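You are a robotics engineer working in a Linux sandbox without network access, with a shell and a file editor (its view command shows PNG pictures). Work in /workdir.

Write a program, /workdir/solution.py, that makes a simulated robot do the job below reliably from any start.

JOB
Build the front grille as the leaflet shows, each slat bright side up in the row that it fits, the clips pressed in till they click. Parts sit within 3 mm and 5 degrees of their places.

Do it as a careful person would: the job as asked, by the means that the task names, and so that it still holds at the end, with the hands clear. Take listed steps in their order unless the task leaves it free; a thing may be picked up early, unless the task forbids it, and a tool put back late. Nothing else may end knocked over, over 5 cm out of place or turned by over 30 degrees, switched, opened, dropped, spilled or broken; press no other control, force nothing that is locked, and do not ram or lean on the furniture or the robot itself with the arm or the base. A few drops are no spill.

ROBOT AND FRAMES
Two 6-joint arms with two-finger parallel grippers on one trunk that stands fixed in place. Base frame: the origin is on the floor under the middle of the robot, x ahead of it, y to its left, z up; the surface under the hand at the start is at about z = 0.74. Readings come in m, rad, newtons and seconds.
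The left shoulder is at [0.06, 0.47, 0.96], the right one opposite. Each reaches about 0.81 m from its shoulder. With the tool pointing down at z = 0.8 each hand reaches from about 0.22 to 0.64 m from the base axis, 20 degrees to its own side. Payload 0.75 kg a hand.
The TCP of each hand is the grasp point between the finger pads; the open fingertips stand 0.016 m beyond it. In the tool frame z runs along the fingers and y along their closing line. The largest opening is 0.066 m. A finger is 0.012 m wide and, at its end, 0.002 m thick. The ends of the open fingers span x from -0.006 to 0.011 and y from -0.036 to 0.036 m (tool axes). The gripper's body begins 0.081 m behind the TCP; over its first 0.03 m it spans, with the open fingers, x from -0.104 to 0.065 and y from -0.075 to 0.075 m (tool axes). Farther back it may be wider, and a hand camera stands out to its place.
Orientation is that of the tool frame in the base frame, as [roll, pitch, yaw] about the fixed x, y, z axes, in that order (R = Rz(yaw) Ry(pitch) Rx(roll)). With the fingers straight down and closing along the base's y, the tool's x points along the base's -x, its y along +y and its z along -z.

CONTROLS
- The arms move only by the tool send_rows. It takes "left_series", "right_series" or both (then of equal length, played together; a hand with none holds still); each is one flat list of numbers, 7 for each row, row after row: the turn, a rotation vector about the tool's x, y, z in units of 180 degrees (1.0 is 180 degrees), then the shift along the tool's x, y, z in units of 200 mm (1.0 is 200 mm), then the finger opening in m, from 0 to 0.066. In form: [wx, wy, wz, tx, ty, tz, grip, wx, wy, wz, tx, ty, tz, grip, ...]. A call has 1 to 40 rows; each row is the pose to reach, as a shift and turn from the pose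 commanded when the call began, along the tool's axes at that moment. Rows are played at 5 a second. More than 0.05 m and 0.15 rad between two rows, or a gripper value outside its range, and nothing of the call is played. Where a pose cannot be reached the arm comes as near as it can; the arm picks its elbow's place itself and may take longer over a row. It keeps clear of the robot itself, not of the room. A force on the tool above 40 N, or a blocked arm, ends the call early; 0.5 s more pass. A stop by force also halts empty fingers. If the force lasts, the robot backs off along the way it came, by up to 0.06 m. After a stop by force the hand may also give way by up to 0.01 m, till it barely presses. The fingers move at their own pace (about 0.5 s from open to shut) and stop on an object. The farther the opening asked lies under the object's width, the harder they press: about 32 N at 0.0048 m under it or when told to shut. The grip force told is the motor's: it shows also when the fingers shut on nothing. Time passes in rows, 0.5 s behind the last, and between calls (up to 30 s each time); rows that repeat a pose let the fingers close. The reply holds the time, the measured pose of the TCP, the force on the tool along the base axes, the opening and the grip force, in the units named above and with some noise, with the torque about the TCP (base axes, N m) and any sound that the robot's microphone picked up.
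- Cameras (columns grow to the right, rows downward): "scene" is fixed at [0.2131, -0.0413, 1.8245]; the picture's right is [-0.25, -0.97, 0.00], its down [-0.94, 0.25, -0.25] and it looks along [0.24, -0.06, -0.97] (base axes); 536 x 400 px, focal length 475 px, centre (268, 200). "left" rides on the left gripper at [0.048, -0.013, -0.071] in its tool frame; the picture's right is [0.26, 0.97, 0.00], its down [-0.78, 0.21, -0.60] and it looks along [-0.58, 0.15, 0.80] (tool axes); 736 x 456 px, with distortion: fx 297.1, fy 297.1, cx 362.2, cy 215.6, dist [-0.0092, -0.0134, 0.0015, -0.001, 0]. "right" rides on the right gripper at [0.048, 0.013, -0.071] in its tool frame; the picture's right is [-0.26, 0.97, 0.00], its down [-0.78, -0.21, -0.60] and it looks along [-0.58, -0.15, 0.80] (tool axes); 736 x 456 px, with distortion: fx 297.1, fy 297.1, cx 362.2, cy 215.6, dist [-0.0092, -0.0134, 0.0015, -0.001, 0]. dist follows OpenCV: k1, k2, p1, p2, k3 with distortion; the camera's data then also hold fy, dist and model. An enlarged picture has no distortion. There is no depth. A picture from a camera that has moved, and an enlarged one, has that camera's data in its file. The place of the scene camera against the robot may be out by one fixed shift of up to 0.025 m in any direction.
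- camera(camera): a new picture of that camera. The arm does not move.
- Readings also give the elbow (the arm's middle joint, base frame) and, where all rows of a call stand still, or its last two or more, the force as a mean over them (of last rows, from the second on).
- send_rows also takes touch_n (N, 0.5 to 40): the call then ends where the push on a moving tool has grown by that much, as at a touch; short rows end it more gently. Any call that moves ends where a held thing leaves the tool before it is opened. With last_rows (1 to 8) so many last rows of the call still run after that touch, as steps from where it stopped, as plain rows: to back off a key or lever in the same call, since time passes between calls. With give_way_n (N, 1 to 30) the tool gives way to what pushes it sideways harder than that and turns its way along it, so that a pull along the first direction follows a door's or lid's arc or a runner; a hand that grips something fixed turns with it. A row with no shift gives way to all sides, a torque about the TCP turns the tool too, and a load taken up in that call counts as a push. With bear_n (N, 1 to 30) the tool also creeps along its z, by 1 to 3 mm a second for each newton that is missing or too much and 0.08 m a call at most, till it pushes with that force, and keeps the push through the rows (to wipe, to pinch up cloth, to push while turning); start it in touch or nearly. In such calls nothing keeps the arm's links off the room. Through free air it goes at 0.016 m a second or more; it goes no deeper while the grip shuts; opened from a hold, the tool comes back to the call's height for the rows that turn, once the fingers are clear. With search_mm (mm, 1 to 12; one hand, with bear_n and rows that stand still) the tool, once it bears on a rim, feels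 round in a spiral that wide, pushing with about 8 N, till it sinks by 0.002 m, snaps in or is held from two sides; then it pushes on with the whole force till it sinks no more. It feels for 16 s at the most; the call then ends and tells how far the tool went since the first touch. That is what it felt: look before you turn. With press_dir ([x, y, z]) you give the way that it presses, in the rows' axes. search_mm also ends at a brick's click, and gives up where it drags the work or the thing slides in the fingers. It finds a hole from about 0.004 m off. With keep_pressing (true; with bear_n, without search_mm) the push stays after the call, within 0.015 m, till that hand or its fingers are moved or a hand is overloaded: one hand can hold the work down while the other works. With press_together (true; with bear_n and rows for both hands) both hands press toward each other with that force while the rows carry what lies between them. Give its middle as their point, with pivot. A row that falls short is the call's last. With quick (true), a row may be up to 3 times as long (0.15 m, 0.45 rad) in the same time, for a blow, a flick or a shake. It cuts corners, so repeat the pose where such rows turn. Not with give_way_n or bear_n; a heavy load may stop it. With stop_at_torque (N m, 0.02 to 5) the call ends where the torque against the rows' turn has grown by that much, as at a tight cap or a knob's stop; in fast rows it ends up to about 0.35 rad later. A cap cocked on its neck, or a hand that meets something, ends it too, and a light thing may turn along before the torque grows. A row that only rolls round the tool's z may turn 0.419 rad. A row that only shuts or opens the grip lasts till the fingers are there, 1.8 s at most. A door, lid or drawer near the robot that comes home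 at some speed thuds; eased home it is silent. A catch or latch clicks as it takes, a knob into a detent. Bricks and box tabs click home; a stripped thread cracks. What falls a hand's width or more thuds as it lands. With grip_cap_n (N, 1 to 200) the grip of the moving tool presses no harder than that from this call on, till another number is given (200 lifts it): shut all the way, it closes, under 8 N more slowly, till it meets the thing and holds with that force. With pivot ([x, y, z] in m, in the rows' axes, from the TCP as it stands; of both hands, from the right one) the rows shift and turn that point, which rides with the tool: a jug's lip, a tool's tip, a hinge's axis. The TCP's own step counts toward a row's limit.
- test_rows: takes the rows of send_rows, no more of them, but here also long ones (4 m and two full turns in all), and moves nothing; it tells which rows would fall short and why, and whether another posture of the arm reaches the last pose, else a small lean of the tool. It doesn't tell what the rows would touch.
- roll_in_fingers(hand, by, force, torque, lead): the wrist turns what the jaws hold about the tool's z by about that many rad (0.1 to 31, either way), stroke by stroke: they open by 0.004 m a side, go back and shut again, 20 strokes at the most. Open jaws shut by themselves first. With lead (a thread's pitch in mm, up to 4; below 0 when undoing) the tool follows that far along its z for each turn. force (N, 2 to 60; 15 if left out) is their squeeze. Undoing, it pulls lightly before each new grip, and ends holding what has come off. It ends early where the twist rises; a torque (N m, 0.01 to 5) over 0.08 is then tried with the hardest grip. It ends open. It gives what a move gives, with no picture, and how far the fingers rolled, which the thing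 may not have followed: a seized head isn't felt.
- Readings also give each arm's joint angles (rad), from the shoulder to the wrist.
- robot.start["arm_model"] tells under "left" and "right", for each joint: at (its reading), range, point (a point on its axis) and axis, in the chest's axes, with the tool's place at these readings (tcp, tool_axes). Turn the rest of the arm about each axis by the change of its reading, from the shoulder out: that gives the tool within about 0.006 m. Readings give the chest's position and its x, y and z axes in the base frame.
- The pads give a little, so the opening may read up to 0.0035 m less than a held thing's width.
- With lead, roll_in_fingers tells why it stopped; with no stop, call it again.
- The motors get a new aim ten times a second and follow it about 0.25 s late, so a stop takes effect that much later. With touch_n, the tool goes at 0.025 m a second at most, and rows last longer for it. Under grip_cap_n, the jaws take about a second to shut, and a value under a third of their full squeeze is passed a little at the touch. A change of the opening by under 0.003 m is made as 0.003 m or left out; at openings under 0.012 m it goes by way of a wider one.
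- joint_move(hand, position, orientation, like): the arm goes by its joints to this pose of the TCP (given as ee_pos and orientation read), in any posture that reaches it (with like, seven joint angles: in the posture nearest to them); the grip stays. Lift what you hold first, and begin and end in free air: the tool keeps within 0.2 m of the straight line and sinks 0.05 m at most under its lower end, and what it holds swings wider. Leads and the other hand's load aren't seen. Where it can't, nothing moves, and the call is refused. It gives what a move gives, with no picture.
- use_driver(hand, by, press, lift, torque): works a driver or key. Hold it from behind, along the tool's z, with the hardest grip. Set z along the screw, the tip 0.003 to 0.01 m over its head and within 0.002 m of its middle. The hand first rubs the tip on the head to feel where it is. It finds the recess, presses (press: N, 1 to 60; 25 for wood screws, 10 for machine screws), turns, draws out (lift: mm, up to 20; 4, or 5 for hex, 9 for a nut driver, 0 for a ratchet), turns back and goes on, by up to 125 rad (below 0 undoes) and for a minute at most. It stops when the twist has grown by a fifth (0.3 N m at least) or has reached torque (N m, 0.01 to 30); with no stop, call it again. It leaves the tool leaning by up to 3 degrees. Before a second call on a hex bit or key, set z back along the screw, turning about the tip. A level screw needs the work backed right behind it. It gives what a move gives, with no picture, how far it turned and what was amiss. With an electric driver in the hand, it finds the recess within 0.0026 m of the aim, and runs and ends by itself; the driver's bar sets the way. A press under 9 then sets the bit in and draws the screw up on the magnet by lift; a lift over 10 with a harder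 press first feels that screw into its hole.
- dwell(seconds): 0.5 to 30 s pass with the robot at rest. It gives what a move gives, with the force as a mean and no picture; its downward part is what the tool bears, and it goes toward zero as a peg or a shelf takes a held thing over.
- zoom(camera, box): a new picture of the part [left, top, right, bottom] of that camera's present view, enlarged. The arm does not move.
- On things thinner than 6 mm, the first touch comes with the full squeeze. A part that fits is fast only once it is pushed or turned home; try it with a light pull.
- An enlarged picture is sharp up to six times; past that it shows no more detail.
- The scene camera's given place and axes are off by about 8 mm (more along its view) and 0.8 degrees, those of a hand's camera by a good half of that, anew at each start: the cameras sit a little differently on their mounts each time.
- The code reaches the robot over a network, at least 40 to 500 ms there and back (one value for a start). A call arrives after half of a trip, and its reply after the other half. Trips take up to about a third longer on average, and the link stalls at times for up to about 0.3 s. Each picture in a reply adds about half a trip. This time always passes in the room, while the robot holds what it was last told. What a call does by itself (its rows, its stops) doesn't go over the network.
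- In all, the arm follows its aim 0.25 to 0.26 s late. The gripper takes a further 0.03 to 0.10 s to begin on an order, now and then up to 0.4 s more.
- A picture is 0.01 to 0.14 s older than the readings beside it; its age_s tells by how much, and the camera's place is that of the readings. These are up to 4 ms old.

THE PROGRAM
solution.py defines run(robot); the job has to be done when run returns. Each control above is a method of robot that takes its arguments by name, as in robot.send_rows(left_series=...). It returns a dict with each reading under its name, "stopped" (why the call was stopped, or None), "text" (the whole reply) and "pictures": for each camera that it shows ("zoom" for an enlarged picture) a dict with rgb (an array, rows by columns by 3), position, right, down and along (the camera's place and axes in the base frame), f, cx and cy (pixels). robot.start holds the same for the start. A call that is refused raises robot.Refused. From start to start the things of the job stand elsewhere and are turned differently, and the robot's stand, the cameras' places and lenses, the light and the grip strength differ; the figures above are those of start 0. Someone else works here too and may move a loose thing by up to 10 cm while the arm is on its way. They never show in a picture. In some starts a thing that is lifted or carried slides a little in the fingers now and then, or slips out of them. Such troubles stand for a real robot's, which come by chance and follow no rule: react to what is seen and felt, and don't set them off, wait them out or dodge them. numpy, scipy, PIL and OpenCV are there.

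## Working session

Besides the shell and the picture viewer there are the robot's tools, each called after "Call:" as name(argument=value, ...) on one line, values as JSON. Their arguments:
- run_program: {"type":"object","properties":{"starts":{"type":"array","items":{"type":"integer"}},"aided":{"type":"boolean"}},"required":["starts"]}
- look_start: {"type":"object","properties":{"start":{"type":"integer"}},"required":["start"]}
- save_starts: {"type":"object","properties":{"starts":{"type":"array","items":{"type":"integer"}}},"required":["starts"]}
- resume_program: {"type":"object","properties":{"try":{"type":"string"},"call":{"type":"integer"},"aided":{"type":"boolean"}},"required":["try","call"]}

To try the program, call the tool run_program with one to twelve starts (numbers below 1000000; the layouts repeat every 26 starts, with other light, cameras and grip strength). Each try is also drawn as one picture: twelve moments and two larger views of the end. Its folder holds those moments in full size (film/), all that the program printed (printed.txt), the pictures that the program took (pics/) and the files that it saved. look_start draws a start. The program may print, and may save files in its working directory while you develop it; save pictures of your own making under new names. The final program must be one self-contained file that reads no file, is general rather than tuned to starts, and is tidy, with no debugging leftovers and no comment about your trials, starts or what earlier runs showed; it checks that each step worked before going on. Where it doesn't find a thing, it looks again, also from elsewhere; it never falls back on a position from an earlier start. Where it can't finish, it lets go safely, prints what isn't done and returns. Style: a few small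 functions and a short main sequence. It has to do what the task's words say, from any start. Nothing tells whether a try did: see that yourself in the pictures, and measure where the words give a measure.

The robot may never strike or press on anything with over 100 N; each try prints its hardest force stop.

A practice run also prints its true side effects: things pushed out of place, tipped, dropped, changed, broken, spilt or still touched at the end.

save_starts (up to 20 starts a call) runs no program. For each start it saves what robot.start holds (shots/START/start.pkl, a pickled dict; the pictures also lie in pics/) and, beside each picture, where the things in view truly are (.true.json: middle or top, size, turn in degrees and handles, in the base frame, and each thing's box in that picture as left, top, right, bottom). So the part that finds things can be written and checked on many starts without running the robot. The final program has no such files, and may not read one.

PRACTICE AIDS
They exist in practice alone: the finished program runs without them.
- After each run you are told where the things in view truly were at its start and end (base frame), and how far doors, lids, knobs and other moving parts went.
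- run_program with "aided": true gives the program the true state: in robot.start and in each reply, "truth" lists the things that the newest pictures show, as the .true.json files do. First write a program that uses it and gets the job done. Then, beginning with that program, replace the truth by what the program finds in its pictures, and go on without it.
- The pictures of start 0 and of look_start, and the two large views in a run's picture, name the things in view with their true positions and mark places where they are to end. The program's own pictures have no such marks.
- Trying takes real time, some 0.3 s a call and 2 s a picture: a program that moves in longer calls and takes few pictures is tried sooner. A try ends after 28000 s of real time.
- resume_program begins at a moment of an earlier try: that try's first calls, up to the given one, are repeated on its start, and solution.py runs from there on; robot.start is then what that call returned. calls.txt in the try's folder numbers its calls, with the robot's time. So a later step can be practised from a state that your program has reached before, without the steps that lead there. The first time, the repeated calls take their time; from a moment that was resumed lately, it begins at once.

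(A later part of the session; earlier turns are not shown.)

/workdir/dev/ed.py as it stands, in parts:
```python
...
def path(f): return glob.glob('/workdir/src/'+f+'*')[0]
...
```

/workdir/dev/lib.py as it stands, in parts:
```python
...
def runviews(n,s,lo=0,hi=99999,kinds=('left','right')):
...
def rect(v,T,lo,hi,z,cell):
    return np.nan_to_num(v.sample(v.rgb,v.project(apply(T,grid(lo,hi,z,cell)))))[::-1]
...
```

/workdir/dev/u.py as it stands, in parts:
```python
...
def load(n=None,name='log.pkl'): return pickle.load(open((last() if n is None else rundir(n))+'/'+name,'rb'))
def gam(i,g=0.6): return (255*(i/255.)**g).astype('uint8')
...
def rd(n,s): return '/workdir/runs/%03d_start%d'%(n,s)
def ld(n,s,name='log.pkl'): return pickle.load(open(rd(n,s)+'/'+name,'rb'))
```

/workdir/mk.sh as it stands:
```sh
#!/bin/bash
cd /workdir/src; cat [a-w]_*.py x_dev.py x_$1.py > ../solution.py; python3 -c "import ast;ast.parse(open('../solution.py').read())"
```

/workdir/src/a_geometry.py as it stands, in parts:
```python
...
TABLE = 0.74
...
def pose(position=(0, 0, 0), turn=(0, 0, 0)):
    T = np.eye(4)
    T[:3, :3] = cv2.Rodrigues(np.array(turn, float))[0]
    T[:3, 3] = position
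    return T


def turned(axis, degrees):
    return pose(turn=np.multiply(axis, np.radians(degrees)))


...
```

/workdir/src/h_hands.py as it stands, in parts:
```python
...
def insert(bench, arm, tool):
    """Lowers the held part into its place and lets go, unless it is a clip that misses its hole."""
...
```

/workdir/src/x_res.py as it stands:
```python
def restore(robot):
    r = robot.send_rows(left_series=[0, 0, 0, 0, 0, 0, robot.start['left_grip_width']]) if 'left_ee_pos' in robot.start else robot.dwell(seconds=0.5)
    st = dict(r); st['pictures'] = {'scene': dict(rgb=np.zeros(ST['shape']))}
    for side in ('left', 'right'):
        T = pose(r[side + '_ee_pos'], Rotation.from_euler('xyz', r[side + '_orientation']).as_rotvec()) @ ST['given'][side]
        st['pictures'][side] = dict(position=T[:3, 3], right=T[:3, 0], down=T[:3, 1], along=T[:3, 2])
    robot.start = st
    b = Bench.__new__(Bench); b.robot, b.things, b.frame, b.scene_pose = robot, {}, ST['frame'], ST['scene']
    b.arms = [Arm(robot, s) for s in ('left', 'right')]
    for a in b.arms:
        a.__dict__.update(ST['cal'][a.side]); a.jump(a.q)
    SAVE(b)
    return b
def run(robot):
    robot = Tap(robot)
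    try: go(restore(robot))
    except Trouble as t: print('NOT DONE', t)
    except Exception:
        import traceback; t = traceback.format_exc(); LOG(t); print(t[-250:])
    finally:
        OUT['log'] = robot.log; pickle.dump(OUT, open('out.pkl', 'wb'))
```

```bash
cd /workdir; ./mk.sh full; cat dev/sm.py; cat dev/lg.sh; cat dev/mkres.py
```

```text
# sm.py run [starts]: short summary of full runs
import sys,glob,re,pickle,os
n=int(sys.argv[1]); dirs=sorted(glob.glob('/workdir/runs/%03d_start*'%n),key=lambda d:int(d.split('start')[1]))
for d in dirs:
    s=int(d.split('start')[1])
    if sys.argv[2:] and str(s) not in sys.argv[2:]: continue
    out=[]
    for l in open(d+'/log.txt'):
        w=l.split(None,1)
        if len(w)<2: continue
        if w[1].startswith('====='):
            m=w[1].split(); out.append('| %s%s@%s'%(m[1][0]+m[2][0] if m[1]!='the' else 'S',"'"*int(m[-1]),w[0]))
        elif w[1].startswith('TROUBLE'): out.append('T(%s)'%w[1][8:45].strip())
        elif w[1].startswith('STOP'): out.append('STOP(%s)'%re.sub(r'.*?\): ','',w[1])[:32].strip())
        elif w[1].startswith('frame moved'): out.append('FRAME MOVED')
        elif w[1].startswith('cannot'): out.append('nolook')
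        elif w[1].startswith('plan'): out.append('p%.0f/%d'%(float(w[1].split()[1]),w[1].count(';')-2))
        elif w[1].startswith('press'): out.append('click' if w[1].strip().endswith('1') else 'NOCLICK')
        elif 'Error' in l: out.append(l.strip())
    print(s,s%26,' '.join(out)); print('   ',open(d+'/printed.txt').read().strip()[-200:])
#!/bin/bash
# lg.sh run start [pattern of lines to drop] [from call] [to call]
grep -v '^ \|^$' /workdir/runs/$(printf %03d $1)_start$2/log.txt | awk -v a=${4:-0} -v b=${5:-99999} '$1>=a && $1<=b' | grep -Ev " (${3:-zzz})" | tr -s ' ' | sed 's/\[ /[/g; s/ \]/]/g' | cut -c1-230
# mkres.py run start exp : builds solution.py for resume_program
import sys,base64,zlib,subprocess
from lib import *
n,s,exp=int(sys.argv[1]),int(sys.argv[2]),sys.argv[3]
o=ld(n,s,'out.pkl'); st={k:o[k] for k in('cal','frame','scene')}
if 'given' in o: st['given']=o['given']; st['shape']=o['shape']
else:
    p=pickle.load(open(f'/workdir/shots/{s}/start.pkl','rb')); st['shape']=p['pictures']['scene']['rgb'].shape
    f=Fake(s); f.start=p; st['given']={x:Arm(f,x).given_mount for x in('left','right')}
blob=base64.b64encode(zlib.compress(pickle.dumps(st))).decode()
src=''.join(open(f).read() for f in sorted(glob.glob('/workdir/src/[a-w]_*.py')))+open('/workdir/src/x_dev.py').read()
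src+=f'\nimport base64,zlib\nST=pickle.loads(zlib.decompress(base64.b64decode("{blob}")))\n'+open('/workdir/src/x_res.py').read()+open(f'/workdir/src/x_{exp}.py').read()
compile(src,'s','exec'); open('/workdir/solution.py','w').write(src)
```

Call:
run_program(starts=[124,41,49,140,110,116,118,120], aided=true)

```text
start 124: the program ran to its end; ended at 526 s after 241 calls; force stops 0; side effects: gr slat3 is still touched; picture: runs/045_start124/film.png
truly, at the start (base frame, m): grille frame middle [0.416, -0.095, 0.755], turned -88.0 degrees; shortest grille slat middle [0.444, 0.191, 0.76], turned -12.0 degrees; short grille slat middle [0.537, 0.348, 0.748], turned 15.0 degrees; medium grille slat middle [0.436, 0.152, 0.76], turned -12.0 degrees; long grille slat middle [0.452, 0.231, 0.76], turned -12.0 degrees; longest grille slat middle [0.461, 0.27, 0.76], turned -12.0 degrees; grille surround middle [0.545, -0.483, 0.747], turned 156.0 degrees; push clip middle [0.602, 0.044, 0.747], turned 148.0 degrees; push clip middle [0.646, -0.113, 0.752], turned 76.0 degrees; push clip middle [0.616, -0.201, 0.752], turned 48.0 degrees; push clip middle [0.619, -0.253, 0.766], turned -103.0 degrees; slat rest middle [0.452, 0.231, 0.746], turned -12.0 degrees; clip stand middle [0.638, -0.172, 0.757], turned -103.0 degrees
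truly, at the end (base frame, m): grille frame middle [0.416, -0.092, 0.755], turned -87.0 degrees; shortest grille slat middle [0.444, 0.191, 0.76], turned -12.0 degrees; short grille slat middle [0.537, 0.348, 0.748], turned 15.0 degrees; medium grille slat middle [0.436, 0.152, 0.76], turned -12.0 degrees; long grille slat middle [0.443, -0.093, 0.815], turned 93.0 degrees; longest grille slat middle [0.47, -0.09, 0.756], turned 93.0 degrees; grille surround middle [0.545, -0.483, 0.747], turned 156.0 degrees; push clip middle [0.602, 0.044, 0.747], turned 148.0 degrees; push clip middle [0.646, -0.113, 0.752], turned 76.0 degrees; push clip middle [0.616, -0.201, 0.752], turned 48.0 degrees; clip stand middle [0.638, -0.172, 0.757], turned -103.0 degrees; slat rest middle [0.452, 0.231, 0.746], turned -12.0 degrees; leaflet middle [0.89, -0.081, 0.873], turned -101.0 degrees
NOT DONE there is no bare spot to lay the part on

start 41: the program ran to its end; ended at 1550 s after 805 calls; force stops 0; side effects: none; picture: runs/045_start41/film.png
truly, at the start (base frame, m): grille frame middle [0.398, 0.036, 0.755], turned -96.0 degrees; shortest grille slat middle [0.504, 0.347, 0.76], turned -8.0 degrees; short grille slat middle [0.555, 0.499, 0.755], turned 7.0 degrees; medium grille slat middle [0.499, 0.307, 0.76], turned -8.0 degrees; long grille slat middle [0.51, 0.387, 0.76], turned -8.0 degrees; longest grille slat middle [0.515, 0.426, 0.76], turned -8.0 degrees; grille surround middle [0.492, -0.413, 0.747], turned -47.0 degrees; push clip middle [0.587, 0.217, 0.747], turned 15.0 degrees; push clip middle [0.589, 0.096, 0.766], turned -95.0 degrees; push clip middle [0.584, 0.041, 0.766], turned -95.0 degrees; push clip middle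 [0.558, -0.036, 0.749], turned 9.0 degrees; slat rest middle [0.51, 0.387, 0.746], turned -8.0 degrees; clip stand middle [0.587, 0.069, 0.757], turned -95.0 degrees
truly, at the end (base frame, m): grille frame middle [0.4, 0.035, 0.755], turned -97.0 degrees; shortest grille slat middle [0.346, 0.042, 0.756], turned -97.0 degrees; short grille slat middle [0.373, 0.039, 0.756], turned -97.0 degrees; medium grille slat middle [0.399, 0.036, 0.756], turned -96.0 degrees; long grille slat middle [0.426, 0.033, 0.756], turned -97.0 degrees; longest grille slat middle [0.454, 0.029, 0.756], turned -96.0 degrees; grille surround middle [0.4, 0.035, 0.772], turned -97.0 degrees; push clip middle [0.328, 0.159, 0.771], turned 97.0 degrees; push clip middle [0.302, -0.069, 0.771], turned -133.0 degrees; push clip middle [0.501, 0.176, 0.771], turned -77.0 degrees; push clip middle [0.467, -0.125, 0.771], turned 130.0 degrees

start 49: the program ran to its end; ended at 1828 s after 988 calls; force stops 0; side effects: none; picture: runs/045_start49/film.png
truly, at the start (base frame, m): grille frame middle [0.399, -0.071, 0.755], turned -94.0 degrees; shortest grille slat middle [0.505, 0.248, 0.76], turned 21.0 degrees; short grille slat middle [0.518, 0.434, 0.748], turned -180.0 degrees; medium grille slat middle [0.519, 0.211, 0.76], turned 21.0 degrees; long grille slat middle [0.553, 0.308, 0.76], turned -158.0 degrees; longest grille slat middle [0.476, 0.323, 0.76], turned 21.0 degrees; grille surround middle [0.538, -0.495, 0.747], turned 15.0 degrees; push clip middle [0.63, -0.12, 0.749], turned -135.0 degrees; push clip middle [0.621, -0.192, 0.747], turned -122.0 degrees; clip stand middle [0.599, -0.018, 0.757], turned -70.0 degrees
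truly, at the end (base frame, m): grille frame middle [0.4, -0.073, 0.755], turned -94.0 degrees; shortest grille slat middle [0.346, -0.069, 0.756], turned -94.0 degrees; short grille slat middle [0.373, -0.071, 0.756], turned 86.0 degrees; medium grille slat middle [0.399, -0.072, 0.756], turned -94.0 degrees; long grille slat middle [0.426, -0.074, 0.756], turned 86.0 degrees; longest grille slat middle [0.454, -0.076, 0.756], turned 86.0 degrees; grille surround middle [0.4, -0.073, 0.772], turned -94.0 degrees; push clip middle [0.322, 0.046, 0.771], turned 21.0 degrees; push clip middle [0.495, 0.073, 0.771], turned -100.0 degrees; push clip middle [0.308, -0.182, 0.771], turned 3.0 degrees

start 140: the program ran to its end; ended at 1578 s after 830 calls; force stops 0; side effects: none; picture: runs/045_start140/film.png
truly, at the start (base frame, m): grille frame middle [0.385, 0.045, 0.755], turned -81.0 degrees; shortest grille slat middle [0.477, 0.347, 0.76], turned -6.0 degrees; short grille slat middle [0.43, 0.524, 0.748], turned 2.0 degrees; medium grille slat middle [0.473, 0.308, 0.76], turned -6.0 degrees; long grille slat middle [0.481, 0.387, 0.76], turned -6.0 degrees; longest grille slat middle [0.485, 0.427, 0.76], turned -6.0 degrees; grille surround middle [0.476, -0.414, 0.747], turned 11.0 degrees; push clip middle [0.599, 0.155, 0.747], turned 83.0 degrees; push clip middle [0.613, -0.018, 0.766], turned -86.0 degrees; push clip middle [0.617, -0.073, 0.766], turned -86.0 degrees; slat rest middle [0.481, 0.387, 0.746], turned -6.0 degrees; clip stand middle [0.611, 0.009, 0.757], turned -86.0 degrees
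truly, at the end (base frame, m): grille frame middle [0.386, 0.044, 0.755], turned -81.0 degrees; shortest grille slat middle [0.333, 0.035, 0.756], turned -81.0 degrees; short grille slat middle [0.36, 0.04, 0.756], turned -81.0 degrees; medium grille slat middle [0.386, 0.045, 0.756], turned -81.0 degrees; long grille slat middle [0.413, 0.049, 0.756], turned -81.0 degrees; longest grille slat middle [0.44, 0.053, 0.756], turned -81.0 degrees; grille surround middle [0.386, 0.044, 0.772], turned -81.0 degrees; push clip middle [0.446, 0.207, 0.771], turned -83.0 degrees; push clip middle [0.494, -0.092, 0.771], turned -81.0 degrees

start 110: the program ran to its end; ended at 1618 s after 800 calls; force stops 0; side effects: none; picture: runs/045_start110/film.png
truly, at the start (base frame, m): grille frame middle [0.446, -0.086, 0.755], turned -85.0 degrees; shortest grille slat middle [0.414, 0.229, 0.76], turned -4.0 degrees; short grille slat middle [0.422, 0.349, 0.76], turned -4.0 degrees; medium grille slat middle [0.411, 0.189, 0.76], turned -4.0 degrees; long grille slat middle [0.417, 0.269, 0.76], turned -4.0 degrees; longest grille slat middle [0.42, 0.309, 0.76], turned -4.0 degrees; grille surround middle [0.485, -0.438, 0.747], turned 178.0 degrees; push clip middle [0.604, 0.002, 0.749], turned -23.0 degrees; push clip middle [0.62, -0.073, 0.766], turned -90.0 degrees; push clip middle [0.585, -0.238, 0.747], turned 178.0 degrees; push clip middle [0.623, -0.264, 0.747], turned 164.0 degrees; slat rest middle [0.417, 0.269, 0.746], turned -4.0 degrees; clip stand middle [0.62, -0.1, 0.757], turned -90.0 degrees
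truly, at the end (base frame, m): grille frame middle [0.444, -0.082, 0.755], turned -84.0 degrees; shortest grille slat middle [0.39, -0.087, 0.756], turned 96.0 degrees; short grille slat middle [0.416, -0.084, 0.756], turned 96.0 degrees; medium grille slat middle [0.444, -0.082, 0.756], turned 96.0 degrees; long grille slat middle [0.471, -0.079, 0.756], turned 96.0 degrees; longest grille slat middle [0.497, -0.076, 0.756], turned 96.0 degrees; grille surround middle [0.444, -0.082, 0.772], turned -84.0 degrees; push clip middle [0.543, -0.225, 0.771], turned 170.0 degrees; push clip middle [0.348, 0.024, 0.771], turned -53.0 degrees; push clip middle [0.513, 0.077, 0.771], turned 99.0 degrees; push clip middle [0.37, -0.204, 0.771], turned 46.0 degrees

start 116: the program ran to its end; ended at 1893 s after 958 calls; force stops 0; side effects: none; picture: runs/045_start116/film.png
truly, at the start (base frame, m): grille frame middle [0.383, -0.077, 0.755], turned -92.0 degrees; shortest grille slat middle [0.511, 0.201, 0.76], turned 7.0 degrees; short grille slat middle [0.442, 0.444, 0.748], turned 179.0 degrees; medium grille slat middle [0.516, 0.161, 0.76], turned 7.0 degrees; long grille slat middle [0.506, 0.24, 0.76], turned 7.0 degrees; longest grille slat middle [0.501, 0.28, 0.76], turned 7.0 degrees; grille surround middle [0.507, -0.501, 0.747], turned -150.0 degrees; push clip middle [0.6, 0.049, 0.747], turned -29.0 degrees; push clip middle [0.577, -0.047, 0.752], turned 54.0 degrees; push clip middle [0.612, -0.109, 0.766], turned -60.0 degrees; push clip middle [0.64, -0.156, 0.766], turned -60.0 degrees; slat rest middle [0.506, 0.24, 0.746], turned 7.0 degrees; clip stand middle [0.599, -0.085, 0.757], turned -60.0 degrees
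truly, at the end (base frame, m): grille frame middle [0.385, -0.077, 0.755], turned -92.0 degrees; shortest grille slat middle [0.331, -0.075, 0.756], turned -92.0 degrees; short grille slat middle [0.358, -0.076, 0.756], turned -92.0 degrees; medium grille slat middle [0.385, -0.078, 0.756], turned -92.0 degrees; long grille slat middle [0.411, -0.077, 0.756], turned 88.0 degrees; longest grille slat middle [0.438, -0.079, 0.756], turned -92.0 degrees; grille surround middle [0.385, -0.077, 0.772], turned -92.0 degrees; push clip middle [0.304, 0.041, 0.771], turned 3.0 degrees; push clip middle [0.295, -0.188, 0.771], turned -143.0 degrees; push clip middle [0.464, -0.232, 0.771], turned -62.0 degrees; push clip middle [0.476, 0.071, 0.771], turned -28.0 degrees

start 118: the program ran to its end; ended at 2091 s after 999 calls; force stops 0; side effects: none; picture: runs/045_start118/film.png
truly, at the start (base frame, m): grille frame middle [0.401, -0.049, 0.755], turned -85.0 degrees; shortest grille slat middle [0.461, 0.257, 0.76], turned 1.0 degrees; short grille slat middle [0.484, 0.445, 0.748], turned -19.0 degrees; medium grille slat middle [0.476, 0.215, 0.76], turned -176.0 degrees; long grille slat middle [0.46, 0.297, 0.76], turned 1.0 degrees; longest grille slat middle [0.536, 0.328, 0.76], turned 179.0 degrees; grille surround middle [0.381, -0.495, 0.747], turned 74.0 degrees; push clip middle [0.592, 0.118, 0.747], turned 68.0 degrees; push clip middle [0.583, -0.041, 0.752], turned -175.0 degrees; push clip middle [0.638, -0.118, 0.752], turned 93.0 degrees; push clip middle [0.646, -0.165, 0.766], turned -66.0 degrees; slat rest middle [0.46, 0.297, 0.746], turned 1.0 degrees; clip stand middle [0.612, -0.09, 0.757], turned -66.0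 degrees
truly, at the end (base frame, m): grille frame middle [0.404, -0.056, 0.755], turned -84.0 degrees; shortest grille slat middle [0.35, -0.061, 0.756], turned -84.0 degrees; short grille slat middle [0.377, -0.058, 0.756], turned -84.0 degrees; medium grille slat middle [0.404, -0.056, 0.756], turned -84.0 degrees; long grille slat middle [0.43, -0.053, 0.756], turned 96.0 degrees; longest grille slat middle [0.457, -0.05, 0.756], turned 96.0 degrees; grille surround middle [0.404, -0.056, 0.772], turned -84.0 degrees; push clip middle [0.504, -0.198, 0.771], turned -82.0 degrees; push clip middle [0.331, -0.179, 0.771], turned -161.0 degrees; push clip middle [0.686, -0.074, 0.747], turned 31.0 degrees; push clip middle [0.308, 0.049, 0.771], turned -32.0 degrees; clip stand middle [0.612, -0.089, 0.757], turned -66.0 degrees; leaflet middle [0.813, 0.038, 0.873], turned -94.0 degrees; slat rest middle [0.46, 0.297, 0.746], turned 1.0 degrees
NOT DONE clip 4 is not in place

start 120: the program ran to its end; ended at 1836 s after 942 calls; force stops 0; side effects: none; picture: runs/045_start120/film.png
truly, at the start (base frame, m): grille frame middle [0.448, -0.169, 0.755], turned -92.0 degrees; shortest grille slat middle [0.437, 0.116, 0.76], turned -2.0 degrees; short grille slat middle [0.481, 0.297, 0.748], turned 7.0 degrees; medium grille slat middle [0.436, 0.076, 0.76], turned -2.0 degrees; long grille slat middle [0.439, 0.156, 0.76], turned -2.0 degrees; longest grille slat middle [0.44, 0.196, 0.76], turned -2.0 degrees; grille surround middle [0.498, -0.497, 0.747], turned 178.0 degrees; push clip middle [0.609, -0.032, 0.747], turned -141.0 degrees; push clip middle [0.633, -0.188, 0.752], turned -177.0 degrees; push clip middle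 [0.616, -0.265, 0.766], turned -103.0 degrees; push clip middle [0.604, -0.319, 0.766], turned -103.0 degrees; slat rest middle [0.439, 0.156, 0.746], turned -2.0 degrees; clip stand middle [0.623, -0.238, 0.757], turned -103.0 degrees
truly, at the end (base frame, m): grille frame middle [0.441, -0.175, 0.755], turned -91.0 degrees; shortest grille slat middle [0.387, -0.174, 0.756], turned 89.0 degrees; short grille slat middle [0.414, -0.175, 0.756], turned 89.0 degrees; medium grille slat middle [0.442, -0.175, 0.756], turned -91.0 degrees; long grille slat middle [0.468, -0.176, 0.756], turned -91.0 degrees; longest grille slat middle [0.496, -0.176, 0.756], turned 89.0 degrees; grille surround middle [0.441, -0.175, 0.772], turned -91.0 degrees; push clip middle [0.529, -0.025, 0.771], turned -56.0 degrees; push clip middle [0.354, -0.288, 0.771], turned 148.0 degrees; push clip middle [0.358, -0.059, 0.771], turned -59.0 degrees; push clip middle [0.523, -0.328, 0.771], turned -103.0 degrees
```

```bash
cd /workdir; python3 dev/sm.py 45
```

```text
41 15 | s1@88 p2/0 p1/0 | s2@138 p0/0 p0/0 | s3@187 p0/0 p1/0 | s4@236 p0/0 p0/0 | s5@285 p0/0 p1/0 | S@334 p1/0 p1/0 | c1@379 p9/0 p1/0 p1/0 p1/0 click | c2@487 p11/0 p1/0 click | c3@558 p8/0 p4/0 p16/2 p8/1 p0/0 p0/0 p1/0 click | c4@710 p10/0 p2/0 p2/0 click
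    
49 23 | s1@88 p11/0 p6/0 | s2@146 p8/0 p4/0 | s3@226 p6/0 p4/0 | s4@289 p47/0 p5/0 | s5@350 p3/0 p2/0 | S@401 p1/0 p1/0 | c1@445 p14/0 p4/0 click | c2@540 p8/0 p1/0 click | c3@668 p20/1 p8/1 p2/0 click | c4@824 p18/1 p11/1 p2/0 click
    
110 6 | s1@90 p13/0 p5/0 | s2@142 p11/0 p6/0 | s3@193 p9/0 p16/1 p6/0 | s4@266 p7/0 p6/0 | s5@317 p6/0 p5/0 | S@368 p0/0 p0/0 | c1@422 p12/0 p1/0 click | c2@497 p20/1 p10/1 p0/0 click | c3@604 p50/1 p8/1 p0/0 click | c4@694 p20/2 p16/2 p8/1 p0/0 click
    
116 12 | s1@89 p10/0 p4/0 | s2@143 p7/0 p5/0 T(a straight move is out of reach) | s2'@191 p14/0 p5/0 T(a straight move is out of reach) | s2''@237 p9/0 p5/0 | s3@288 p6/0 p6/0 | s4@349 p4/0 p4/0 T(a straight move is out of reach) | s4'@393 p5/0 p3/0 | s5@449 p3/0 p2/0 | S@500 p0/0 p0/0 | c1@544 p10/0 p1/0 click | c2@616 p10/0 T(the stand came up with the clip) | c2'@664 p12/0 p2/0 click | c3@746 p54/1 T(the clip is askew in the fingers) | c3'@802 p10/0 p2/0 click | c4@886 p8/0 p1/0 click
    
118 14 | s1@89 p8/0 p4/0 | s2@140 p6/0 p4/0 | s3@191 p4/0 p3/0 | s4@242 p3/0 p5/0 | s5@293 p3/0 p1/0 | S@344 p1/0 p0/0 | c1@388 p10/0 p1/0 click | c2@471 p20/1 p11/1 p0/0 p0/0 click | c3@592 p27/1 T(the fingers did not get hold of the p) | c3'@639 p38/1 T(the clip is askew in the fingers) | c3''@689 p47/0 T(the fingers did not get hold of the p) | c3'''@721 T(the part lies where no hand can take) | c3''''@744 p8/0 p2/0 click | c4@815 T(the part lies where no hand can take) | c4'@838 T(the part lies where no hand can take) | c4''@861 T(the part lies where no hand can take) | c4'''@884 T(the part lies where no hand can take) | c4''''@907 T(the part lies where no hand can take) | c4'''''@930 T(the part lies where no hand can take) | c4''''''@953 T(the part lies where no hand can take) | c4'''''''@976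 T(the part lies where no hand can take)
    NOT DONE clip 4 is not in place
120 16 | s1@89 p19/1 p18/1 p5/0 | s2@152 p19/1 p17/1 p18/2 p8/1 p1/0 | s3@245 p19/1 p17/1 p6/0 | s4@322 p20/1 p18/1 p7/0 | s5@389 p19/1 p17/1 p6/0 | S@466 p0/0 p0/0 | c1@510 p6/0 p0/0 click | c2@581 p5/0 p0/0 click | c3@652 p44/1 T(the clip is askew in the fingers) | c3'@693 p39/1 STOP(the held thing left the tool; th) T(the fingers did not get hold of the p) | c3''@739 p10/0 p5/0 p5/0 click | c4@831 p46/2 p20/2 p8/1 p0/0 click
    
124 20 | s1@90 p19/1 p17/1 p6/0 | s2@153 p10/0 p6/0 T(a straight move is out of reach) | s2'@204 p11/0 p5/0 T(a straight move is out of reach) T(there is no bare spot to lay the part)
    NOT DONE there is no bare spot to lay the part on
140 10 | s1@89 p1/0 p0/0 | s2@139 p0/0 p0/0 | s3@188 p0/0 p1/0 | s4@237 p0/0 p0/0 | s5@286 p0/0 p1/0 | S@335 p1/0 p1/0 | c1@380 p13/0 p1/0 p1/0 p2/0 click | c2@490 p22/0 p3/0 click | c3@573 p19/1 p12/1 p0/0 p0/0 click | c4@677 p36/2 p16/2 p8/1 p0/0 click
    
```

```bash
cd /workdir; dev/lg.sh 45 124 'settle|grip|shine' 60 300
```

```text
80 things 0.99 [-0. -0. 0.1] [0.7 0.26 0.21]
80 calibrated left 11 [1.4 0.7 1.2 0.8 1.1 1.6 0.7 1.1 0.9 0.6 1.9]
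80 calibrated right 11 [0.9 1.6 0.8 1.5 0.7 0.7 1.3 0.8 1.5 1.1 1.2]
85 fingers 0.99 [-0. 0.1 0.2 1.3 -0.9 1.1]
90 fingers 0.97 [-0. -0. 0.6 -1.5 0.4 -0.6]
90 ===== slat 1 0
96 things 0.99 [0. -0. 0.] [0.7 0.25 0.21]
102 slat 326.4 0 27.5 -3.1
102 slat 297.2 0 40.5 -10.1
102 plan 19.1 l [-2. 0. -4.6] 24 c1.7 0.022; r [-32.3 0. -4.2] 33 c0.0 None; r [-32.3 0. -4.2] 33 c6.3 0.019;
111 miss [0.3 -0.8 -1.2] 1.3
112 closed left 8.8 10.0 [-0.8 -0.6 0.5 1.3 -1.7 0.4]
113 plan 17.4 l [-2.6 0. -3.7] 24 c0.0 None; r [-32.3 0. -4.2] 33 c0.0 None; r [-32.3 0. -4.2] 33 c6.3 0.019;
113 travel left 0.04 0.01 0.0237
122 miss [-0.4 0.5 0.3] 0.6
123 closed right 8.8 10.0 [-0. 0.3 -0.1 -0.7 -0.5 5.1]
126 plan 6.4 r [-32.3 0. -4.2] 32 c0.0 None; r [-32.3 0. -4.2] 32 c6.4 0.019;
142 low 0.4 -3.0,-0.7,17.8 3.6,-2.0,15.1 3.0,-0.3,14.4 -0.4,1.1,9.3 -0.9,0.5,9.0 1.8,-0.8,10.0 2.3,-0.5,5.8 -0.3,1.6,1.3 0.5,0.9,1.8 0.2,1.2,0.9 0.2,1.2,0.5 0.2,1.3,0.4
153 frame 0.93 [0.9 0.2 1.3]
153 slat 327.2 0 22.5 -3.1
153 SEATED [0.8 -0.6 -0.5 0. 3.1 -1.2]
153 ===== slat 2 0
158 things 1.0 [-0.1 -0.1 0.7] [0.7 0.26 0.34]
164 slat 316.4 0 26.0 -6.3
164 slat 280.4 0 26.0 0.0
164 plan 10.3 l [-2.7 0. -4.2] 32 c3.8 0.022; l [-2.7 0. -4.2] 32 c6.5 0.019;
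173 miss [-0. -0. -0.4] 0.4
174 closed left 8.8 10.0 [-0. 0. 0.4 0. -1.9 -5.]
175 plan 5.6 l [-2.5 0. -3.8] 33 c0.0 None; l [-2.5 0. -3.8] 33 c5.6 0.019;
175 travel left 0.06 0.1 0.0015
189 TROUBLE a straight move is out of reach
191 travel left 0.14 0.02 0.0052
204 frame 0.93 [-0.4 1.7 6.7]
204 slat 350.8 -90.0 29.0 0.0
204 SEATED None
204 ===== slat 2 1
209 things 1.0 [-0.3 0.2 -2.] [0.7 0.26 0.47]
215 slat 313.6 0 16.5 3.2
215 plan 11.2 l [2.7 0. -4.2] 33 c5.0 0.022; l [2.7 0. -4.2] 33 c6.2 0.019;
224 miss [0.1 -0.1 -0.7] 0.7
225 closed left 8.8 10.0 [0.6 0.6 0.5 0.2 -0.5 2.4]
226 plan 4.6 l [3. 0. -3.4] 32 c0.0 None; l [3. 0. -3.4] 32 c4.6 0.019;
226 travel left 0.04 0.01 0.0071
238 TROUBLE a straight move is out of reach
240 TROUBLE there is no bare spot to lay the part on
```

```bash
cd /workdir; cat dev/lib.py | head -80; python3 - <<'E'
import sys; sys.path.insert(0,'dev')
from lib import *
for n,s,a,b in((45,124,175,191),(45,124,226,240),(45,116,165,180)):
    o=ld(n,s,'out.pkl')
    for i in range(a,b):
        name,kw,r=o['log'][i]
        if 'left_joint angles' in r: print(i+1,name,np.round(r['left_joint angles'],2),np.round(r['right_joint angles'],2), np.round(r['left_ee_pos'],3))
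    print()
E
```

```text
import glob,json,pickle,time,sys,os
for f in sorted(glob.glob('/workdir/src/[a-w]_*.py')): exec(compile(open(f).read(),f,'exec'))
exec(open('/workdir/src/x_dev.py').read())
from u import mont,gam,rd,ld
def pic(f):
    p=json.load(open(f)); p['rgb']=cv2.imread(f[:-4]+'png')[...,::-1].copy()
    for k in ('position','right','down','along','dist'):
        if k in p: p[k]=np.array(p[k],float)
    return p
def pics(n,s,kind='*'): return [pic(f) for f in sorted(glob.glob(rd(n,s)+f'/pics/*_{kind}.json')) if 'true' not in f]
class Fake:
    def __init__(s,start): s.start=pickle.load(open(f'/workdir/shots/{start%26}/start.pkl','rb')); s.queue=[]
    def camera(s,camera): return {'pictures':{camera:s.queue.pop(0)}}
    def zoom(s,camera,box): return {'pictures':{'zoom':s.queue.pop(0)}}
def asview(arm,p): arm.robot.queue=[p]; return arm.look()
def draw(view,T,outline,im=None,col=(0,255,0),spacing=0.004):
    im=gam(np.nan_to_num(view.rgb)).copy() if im is None else im
    P,_=along(*outline(view,T),spacing)
    for u in view.project(apply(T,P)):
        if abs(u).max()<5000: cv2.circle(im,(int(round(u[0])),int(round(u[1]))),1,col,-1)
    return im
def stitched(o):
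    t=o['tiles']; p=dict(t[0]); p['rgb']=np.vstack([np.hstack([t[0]['rgb'],t[1]['rgb']]),np.hstack([t[2]['rgb'],t[3]['rgb']])]); return p
def survey(s): return ld(15 if s<12 else 16,s,'out.pkl')
def things(s): return json.load(open(f'/workdir/shots/{s%26}/pics/000_scene.true.json'))['things']
def calarm(s,side,c):
    a=Arm(Fake(s),side); a.base,a.offsets,a.mount,a.tip=c['base'],c['offsets'],c['mount'],c['tip']; return a
def runarm(n,s,side,c):
    f=Fake(s); f.start['pictures'][side]=pics(n,s,side)[0]; a=Arm(f,side); a.base,a.offsets,a.mount,a.tip=c['base'],c['offsets'],c['mount'],c['tip']; return a
def runviews(n,s,lo=0,hi=99999,kinds=('left','right')):
    "calibrated hand views of a run, by call number"
    o=ld(n,s,'out.pkl'); files=sorted((f for f in glob.glob(rd(n,s)+'/pics/*.json') if 'true' not in f),key=lambda f:int(os.path.basename(f).split('_')[0]))
    calls=[(i+1,e) for i,e in enumerate(o['log']) if e[0] in('camera','zoom')]; files=files[len(files)-len(calls):]; out=[]
    for (c,e),f in zip(calls,files):
        side=e[1]['camera']
        if lo<=c<=hi and side in kinds:
            p=pic(f)
            if side=='scene': v=View(p,o['scene'])
            else:
                a=calarm(s,side,o['cal'][side]); a.given_mount=o['given'][side] if 'given' in o else a.given_mount
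                a.take(next(x[2] for x in o['log'][c-1::-1] if side+'_grip_width' in x[2])); v=asview(a,p); v.tool=v.T@inv(a.mount)
            v.call,v.side,v.pic=c,side,p; out.append(v)
    return out,o
def rect(v,T,lo,hi,z,cell):
    return np.nan_to_num(v.sample(v.rgb,v.project(apply(T,grid(lo,hi,z,cell)))))[::-1]
def bench_of(n,s):
    o=ld(n,s,'out.pkl'); b=Bench.__new__(Bench); b.arms=[calarm(s,side,o['cal'][side]) for side in ('left','right')]; b.frame=o['frame']
    b.things={k:(Body(v[0]),v[1]) for k,v in o.get('things',{}).items()}; b.grille=[prism(FRAME_OUTLINE,0,FRAME_HEIGHT)]; b.scene_pose=o['scene']
    for a in b.arms: a.goal=a.q=a.parked
    return b,o
176 send_rows [0.84 1.05 0.   0.7  0.48 0.98 2.28] [-1.5   0.28  0.    1.2  -0.    1.51  0.01] [ 0.449 -0.078  0.837]
177 send_rows [0.84 1.13 0.   0.71 0.5  0.89 2.23] [-1.5   0.28  0.    1.2  -0.    1.51  0.01] [ 0.45  -0.08   0.788]
178 send_rows [0.84 1.13 0.   0.71 0.5  0.9  2.24] [-1.5   0.28  0.    1.2   0.    1.51  0.01] [ 0.451 -0.08   0.79 ]
179 send_rows [0.84 1.13 0.   0.71 0.5  0.89 2.24] [-1.5   0.28  0.    1.2   0.    1.51  0.01] [ 0.45  -0.079  0.788]
180 send_rows [0.84 1.1  0.   0.79 0.52 0.85 2.2 ] [-1.5   0.28  0.    1.2   0.    1.51  0.01] [ 0.447 -0.075  0.784]
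181 send_rows [0.85 1.16 0.   0.69 0.5  0.9  2.25] [-1.51  0.28  0.    1.2   0.    1.51  0.01] [ 0.447 -0.083  0.781]
182 send_rows [0.84 1.17 0.   0.66 0.5  0.91 2.25] [-1.51  0.28  0.    1.2   0.    1.51  0.01] [ 0.45  -0.083  0.779]
183 send_rows [0.84 1.13 0.   0.74 0.51 0.87 2.22] [-1.51  0.28  0.    1.19  0.    1.51  0.01] [ 0.448 -0.079  0.782]
184 send_rows [0.85 1.11 0.   0.78 0.52 0.84 2.2 ] [-1.51  0.28  0.    1.19  0.    1.51  0.01] [ 0.445 -0.078  0.782]
185 send_rows [0.85 1.16 0.   0.7  0.51 0.87 2.23] [-1.51  0.28  0.    1.19  0.    1.51  0.01] [ 0.447 -0.084  0.776]
186 send_rows [0.85 1.18 0.   0.65 0.5  0.9  2.24] [-1.51  0.28  0.    1.19  0.    1.51  0.01] [ 0.448 -0.086  0.774]
187 send_rows [0.84 1.14 0.   0.74 0.52 0.85 2.2 ] [-1.51  0.28  0.    1.19  0.    1.51  0.01] [ 0.448 -0.08   0.775]
188 send_rows [0.85 1.12 0.   0.78 0.53 0.83 2.19] [-1.51  0.28  0.    1.19  0.    1.51  0.01] [ 0.445 -0.079  0.774]
189 send_rows [0.85 1.18 0.   0.68 0.51 0.87 2.23] [-1.51  0.28  0.    1.19  0.    1.51  0.01] [ 0.449 -0.086  0.773]
190 send_rows [0.85 1.18 0.   0.67 0.51 0.87 2.24] [-1.51  0.28  0.    1.19  0.    1.51  0.01] [ 0.449 -0.086  0.773]
191 send_rows [0.85 1.09 0.   0.68 0.48 0.96 2.28] [-1.51  0.28  0.    1.19  0.    1.51  0.01] [ 0.446 -0.086  0.824]

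227 send_rows [ 0.86  1.07  0.    0.66  0.44  1.   -0.82] [-1.51  0.29  0.    1.19  0.    1.51  0.  ] [ 0.445 -0.084  0.838]
228 send_rows [ 0.85  1.14  0.    0.68  0.47  0.91 -0.87] [-1.51  0.29  0.    1.19  0.    1.51  0.  ] [ 0.449 -0.084  0.79 ]
229 send_rows [ 0.85  1.14  0.    0.67  0.48  0.92 -0.87] [-1.51  0.29  0.    1.19  0.    1.51  0.  ] [ 0.449 -0.084  0.792]
230 send_rows [ 0.85  1.14  0.    0.67  0.48  0.92 -0.87] [-1.51  0.29  0.    1.19  0.    1.51  0.  ] [ 0.45  -0.084  0.793]
231 send_rows [ 0.85  1.18  0.    0.61  0.47  0.95 -0.86] [-1.51  0.29  0.    1.19  0.    1.52  0.  ] [ 0.45  -0.086  0.787]
232 send_rows [ 0.85  1.13  0.    0.7   0.49  0.9  -0.89] [-1.51  0.29  0.    1.19  0.    1.52  0.  ] [ 0.449 -0.08   0.788]
233 send_rows [ 0.85  1.12  0.    0.74  0.5   0.87 -0.9 ] [-1.51  0.29  0.    1.18  0.    1.52  0.  ] [ 0.448 -0.079  0.789]
234 send_rows [ 0.85  1.17  0.    0.65  0.47  0.92 -0.86] [-1.51  0.29  0.    1.18  0.    1.52  0.  ] [ 0.448 -0.085  0.782]
235 send_rows [ 0.85  1.19  0.    0.61  0.47  0.94 -0.86] [-1.51  0.29  0.    1.18  0.    1.52  0.  ] [ 0.45  -0.086  0.781]
236 send_rows [ 0.85  1.16  0.    0.69  0.49  0.89 -0.89] [-1.51  0.29  0.    1.18  0.    1.52  0.  ] [ 0.448 -0.083  0.781]
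237 send_rows [ 0.85  1.13  0.    0.73  0.5   0.86 -0.91] [-1.51  0.29  0.    1.18  0.    1.52  0.  ] [ 0.446 -0.082  0.782]
238 send_rows [ 0.85  1.18  0.    0.63  0.47  0.92 -0.86] [-1.51  0.29  0.    1.18  0.    1.52  0.  ] [ 0.45  -0.086  0.779]
239 send_rows [ 0.85  1.18  0.    0.63  0.47  0.92 -0.86] [-1.51  0.29  0.    1.18  0.    1.52  0.  ] [ 0.45  -0.086  0.779]
240 send_rows [ 0.85  1.11  0.    0.61  0.44  1.01 -0.81] [-1.51  0.29  0.    1.18  0.    1.52  0.  ] [ 0.448 -0.085  0.829]

166 send_rows [ 0.92  1.09  0.    0.57  0.25  1.22 -0.8 ] [-1.51  0.28  0.    1.21  0.    1.5  -0.  ] [ 0.414 -0.071  0.831]
167 send_rows [ 0.92  1.16  0.    0.61  0.26  1.12 -0.84] [-1.51  0.28  0.    1.21  0.    1.5  -0.  ] [ 0.412 -0.071  0.781]
168 send_rows [ 0.92  1.15  0.    0.61  0.27  1.12 -0.84] [-1.51  0.28  0.    1.21  0.    1.5  -0.  ] [ 0.413 -0.07   0.782]
169 send_rows [ 0.92  1.14  0.    0.62  0.27  1.12 -0.84] [-1.51  0.28  0.    1.21  0.    1.5  -0.  ] [ 0.414 -0.071  0.786]
170 send_rows [ 0.92  1.19  0.    0.55  0.27  1.14 -0.83] [-1.51  0.28  0.    1.21  0.    1.5  -0.  ] [ 0.416 -0.074  0.779]
171 send_rows [ 0.91  1.13  0.    0.66  0.28  1.09 -0.86] [-1.51  0.28  0.    1.21  0.    1.5  -0.  ] [ 0.416 -0.065  0.78 ]
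172 send_rows [ 0.91  1.12  0.    0.7   0.28  1.06 -0.86] [-1.51  0.28  0.    1.21  0.    1.5  -0.  ] [ 0.413 -0.065  0.778]
173 send_rows [ 0.92  1.17  0.    0.62  0.27  1.1  -0.84] [-1.51  0.28  0.    1.21  0.    1.5  -0.  ] [ 0.413 -0.072  0.773]
174 send_rows [ 0.92  1.2   0.    0.56  0.27  1.14 -0.83] [-1.51  0.28  0.    1.21  0.    1.5  -0.  ] [ 0.414 -0.072  0.77 ]
175 send_rows [ 0.92  1.15  0.    0.66  0.28  1.07 -0.86] [-1.51  0.28  0.    1.21  0.    1.5  -0.  ] [ 0.413 -0.07   0.772]
176 send_rows [ 0.92  1.13  0.    0.7   0.28  1.04 -0.87] [-1.51  0.28  0.    1.21  0.    1.5  -0.  ] [ 0.411 -0.07   0.773]
177 send_rows [ 0.92  1.19  0.    0.59  0.27  1.11 -0.84] [-1.51  0.28  0.    1.21  0.    1.5  -0.  ] [ 0.413 -0.073  0.768]
178 send_rows [ 0.92  1.19  0.    0.59  0.27  1.11 -0.84] [-1.51  0.28  0.    1.21  0.    1.5  -0.  ] [ 0.413 -0.073  0.768]
179 send_rows [ 0.92  1.12  0.    0.56  0.26  1.21 -0.82] [-1.51  0.28  0.    1.21  0.    1.5  -0.  ] [ 0.413 -0.072  0.82 ]
180 send_rows [ 0.2   0.37  0.    1.94 -0.22  0.48  0.31] [-1.51  0.28  0.    1.21  0.    1.5  -0.  ] [0.51  0.398 0.829]
```

View /workdir/runs/045_start124/film.png

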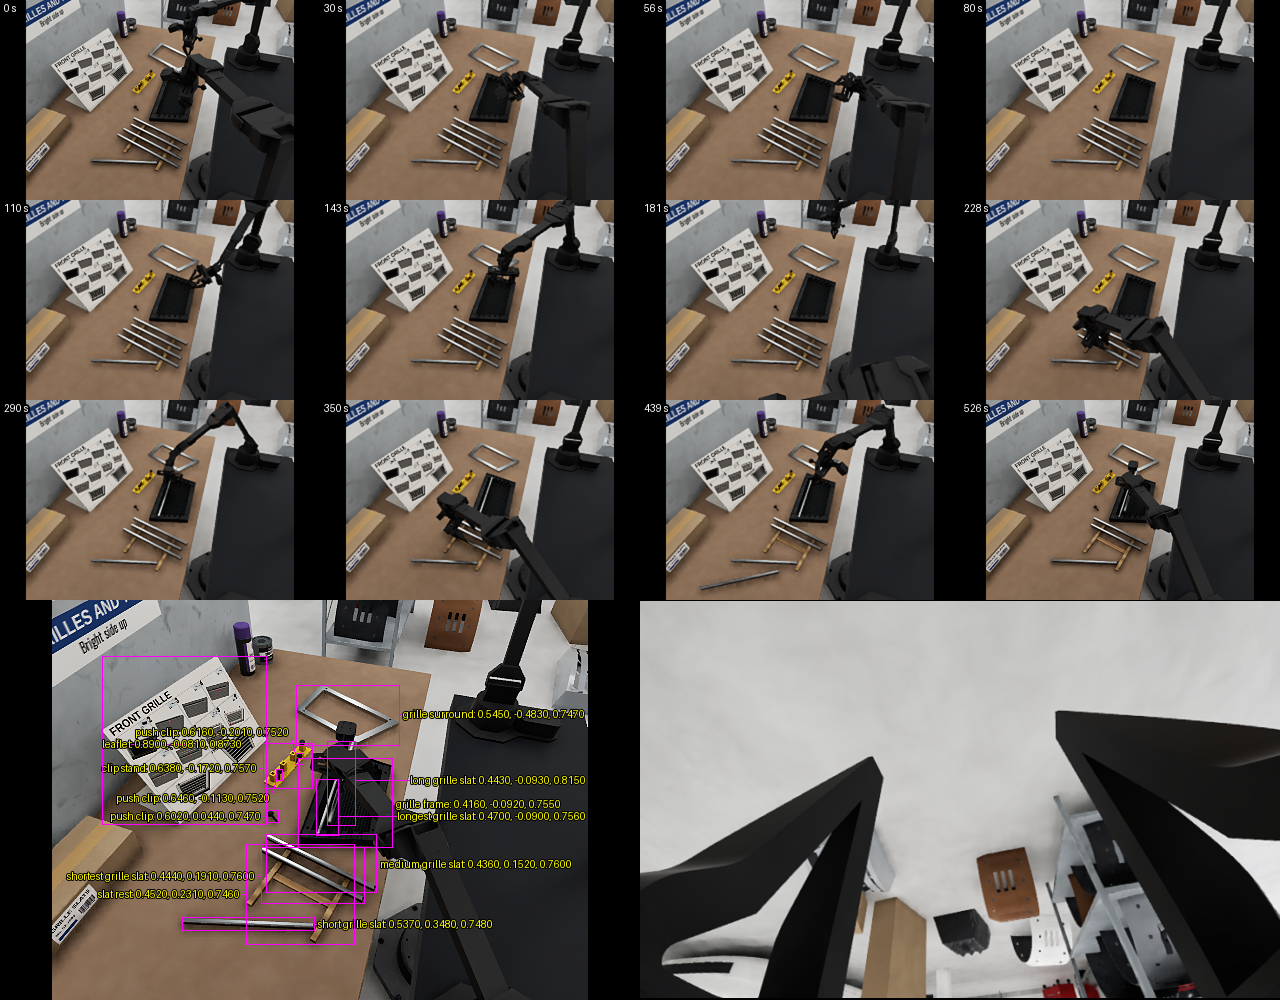

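```bash
cd /workdir; dev/lg.sh 45 118 'settle|shine|things|around|travel|surround|SEATED' 592 745; dev/lg.sh 45 120 'settle|shine|things|around|travel|surround|SEATED' 652 770;  dev/lg.sh 45 116 'settle|shine|things|around|travel|surround|SEATED' 746 830; cat dev/m14.py; python3 -c "
import pickle;s=pickle.load(open('/workdir/shots/0/start.pkl','rb'));print([j['range'] for j in s['arm_model']['left']['joints']] if 'joints' in s['arm_model']['left'] else s['arm_model']['left'])"
```

```text
592 ===== clip 3 0
614 clip 0.92 0.69 [586.5 -28.3 14.8] [0.75 0.61 0.24]
614 plan 27.3 r [-0. -2. 5.] 90 c19.1 0.025; l [0. 0. 0.3] 11 c0.0 None; l [0. 0. 0.3] 11 c0.2 0.026;
623 miss [1.2 -1.1 -3.6] 3.7
628 miss [-3.9 0.7 -3.4] 4.0
633 miss [-0.3 -1.6 -2.] 1.9
634 grip 5 0.0 2.8 1280.7
635 grip 200 0.0 3.4 1281.8
635 closed right 0.0 9.8 [-1.1 -5.8 1.4 15.3 -2.8 1.2]
637 TROUBLE the fingers did not get hold of the part
639 ===== clip 3 1
660 clip 0.94 0.74 [593.5 -22.9 13.5] [0.75 0.63 0.22]
660 plan 38.1 r [-0. -2. 5.] 90 c29.9 0.03; l [0. 0. 0.3] 11 c0.0 None; l [0. 0. 0.3] 11 c0.2 0.026;
669 miss [0.2 -0.7 -5.5] 5.1
674 miss [-1.9 -1.9 -5.7] 4.9
679 miss [1.4 0. 1.5] 1.2
680 grip 5 6.5 6.7 1385.1
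681 grip 200 5.8 32.3 1386.1
681 closed right 5.8 9.8 [3.2 -0.6 -1.5 7.7 -0.7 5.9]
683 stand 0.01
683 TROUBLE the clip is askew in the fingers
689 ===== clip 3 2
709 clip 0.86 0.57 [634.1 -117. 13.7] [-0.26 -0.93 0.25]
709 plan 46.9 r [0. 0. 1.7] 33 c45.2 0.024; r [0. 0. 1.7] 33 c1.7 0.026;
718 miss [-11. 1.3 -19.8] 12.8
719 TROUBLE the fingers did not get hold of the part
721 ===== clip 3 3
742 clip 0.99 0.6 [691. -65.6 8.8] [0.98 0.07 0.21]
742 clip 0.76 0.19 [674.6 -71.5 8.2] [-0.2 -0.12 -0.97]
742 clip 0.71 0.18 [719.4 -83.2 33.7] [0. 0. 1.]
742 clip 0.69 0.19 [720.2 -61.3 34.6] [0. 0. 1.]
742 clip 0.67 0.17 [721.9 -46.1 33.7] [0. 0. 1.]
742 clip 0.66 0.21 [724.4 -30.1 32.4] [0. 0. 1.]
742 TROUBLE the part lies where no hand can take it
744 ===== clip 3 4
652 ===== clip 3 0
674 clip 0.98 0.7 [607. -30.2 8.2] [0.77 0.6 0.22]
674 clip 0.67 0.22 [592.3 -34.6 3.6] [-0.74 -0.59 -0.31]
674 plan 43.5 r [2.5 0. -17.4] 122 c33.7 0.022; l [0. 0. 1.7] 33 c0.0 None; l [0. 0. 1.7] 33 c1.7 0.026;
683 miss [-0.8 1.4 -1.4] 1.6
684 grip 5 6.7 3.4 1319.2
685 grip 200 6.7 3.0 1320.2
685 closed right 6.7 6.6 [0.6 1.9 1.1 0.4 -2.3 0.7]
687 stand 0.01
687 TROUBLE the clip is askew in the fingers
693 ===== clip 3 1
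714 clip 0.96 0.7 [629.8 -187.2 13.8] [0.77 0.61 0.22]
714 plan 39.1 r [-0. -2. 5.] 90 c29.3 0.03; l [0. 0. 1.7] 33 c0.0 None; l [0. 0. 1.7] 33 c1.8 0.026;
723 miss [-0.8 2.5 -3.8] 4.3
728 miss [2.2 -0.6 3.3] 2.8
733 miss [0.9 -0.3 1.7] 1.5
734 grip 5 18.0 3.1 1424.6
735 STOP send_rows stopped in row 2 (right hand): the held thing left the tool; the commanded pose is now the measured one
735 grip 200 0.0 23.7 1425.8
735 closed right 0.0 9.8 [-2.9 -1.2 -1. 5. -5.9 -0.8]
737 TROUBLE the fingers did not get hold of the part
739 ===== clip 3 2
760 clip 0.98 0.74 [349.9 -377.3 9.] [-0.49 0.84 0.23]
760 clip 0.68 0.28 [356.5 -387.6 4.3] [0.16 0.03 -0.99]
760 plan 9.7 r [3.2 0. 2.6] 53 c5.2 0.029; r [3.2 0. 2.6] 53 c4.5 0.026;
769 miss [1.1 0.4 0.2] 0.6
770 grip 5 17.1 6.9 1493.1
746 ===== clip 3 0
768 clip 0.95 0.7 [582.9 -27.1 13.4] [-0.96 0.13 0.24]
768 plan 54.0 r [-0. -2. 5.] 90 c46.0 0.02; l [0. 0. -0.5] 0 c0.0 None; l [0. 0. -0.5] 0 c0.0 0.026;
777 miss [2.1 -0.9 -1.7] 2.1
782 miss [-3.2 -0.5 -4.5] 4.9
787 miss [-0.8 -1.2 -2.4] 2.7
792 miss [0.8 -1.6 -1.9] 2.4
793 grip 5 10.6 6.2 1565.3
794 grip 200 9.9 25.2 1566.3
794 closed right 9.9 9.8 [2. 0.5 -0.4 -3.2 13.6 0.3]
796 stand 0.0
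796 TROUBLE the clip is askew in the fingers
802 ===== clip 3 1
823 clip 0.98 0.65 [606.3 60.2 8.6] [-0.82 0.51 0.25]
823 clip 0.67 0.19 [613.3 53.1 7.7] [0.68 -0.58 0.44]
823 plan 9.5 l [0. 0. 1.7] 32 c8.2 0.029; l [0. 0. 1.7] 32 c1.4 0.026;
from lib import *
ims=[]
for n,s,c in eval(sys.argv[1]):
    v=runviews(n,s,c,c,('left','right','scene'))[0][0]; im=cv2.resize(gam(v.rgb),(533,330)); cv2.putText(im,f'{n} {s} {c}',(5,20),0,0.6,(255,0,0),2); ims.append(im)
while len(ims)%3: ims.append(ims[0]*0)
cv2.imwrite('/workdir/tmp/m.png',np.vstack([np.hstack(ims[i:i+3]) for i in range(0,len(ims),3)])[...,::-1])
{'at': [0.93811, 0.4489, 0.0, 1.12015, 0.0014, 1.59663, 0.93201], 'range': [[-3.05433, 3.05433], [-1.81514, 1.22173], [0.0, 0.0], [0.03491, 3.10669], [-3.05433, 3.05433], [-1.8326, 2.19911], [-3.05433, 3.05433]], 'point': [[0.06, 0.47, -0.048], [0.06, 0.47, 0.0], [0.06, 0.47, 0.0], [0.1687, 0.3217, 0.2444], [0.287, 0.1605, 0.2448], [0.3461, 0.0798, 0.2449], [0.3445, 0.0818, 0.1402]], 'axis': [[0.0, 0.0, -1.0], [0.8064, 0.5914, 0.0], [0.0, 0.0, 0.0], [0.8064, 0.5914, 0.0], [-0.5914, 0.8064, -0.0017], [0.8064, 0.5914, -0.0013], [0.0153, -0.0187, 0.9997]], 'slides': [False, False, False, False, False, False, False], 'tcp': [0.3432, 0.0835, 0.0452], 'tool_axes': [[-0.9999, 0.0051, 0.0146], [0.0054, 0.9998, 0.0186], [-0.0145, 0.0187, -0.9997]]}
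```

```bash
cd /workdir/dev; cat > m26.py <<'E'
# m26.py "[(run,start,call),...]" : crops around the clip that was measured at that call (the three look-around views before it)
from lib import *
import re
rows=[]
for n,s,c in eval(sys.argv[1]):
    l=[x for x in open(rd(n,s)+'/log.txt') if x.startswith('%d clip'%c)][0]
    p=np.array(re.search(r'\[(.*?)\]',l).group(1).split(),float)/1000+[0,0,TABLE]
    vs=runviews(n,s,c-16,c)[0][-3:]; ims=[]
    for v in vs:
        im=rect(v,pose(p)@turned(Z,-90),[-.07,-.06],[.07,.06],0,0.0004); im=gam(im).copy(); cv2.putText(im,f'{s} {v.call} {v.side}',(5,20),0,0.6,(255,0,0),2); ims.append(im)
    rows.append(np.hstack(ims))
cv2.imwrite('/workdir/tmp/m.png',np.vstack(rows)[...,::-1])
E
python3 m26.py "[(45,118,614),(45,118,709),(45,120,714),(45,116,768)]"
```

```text
(no output)
```

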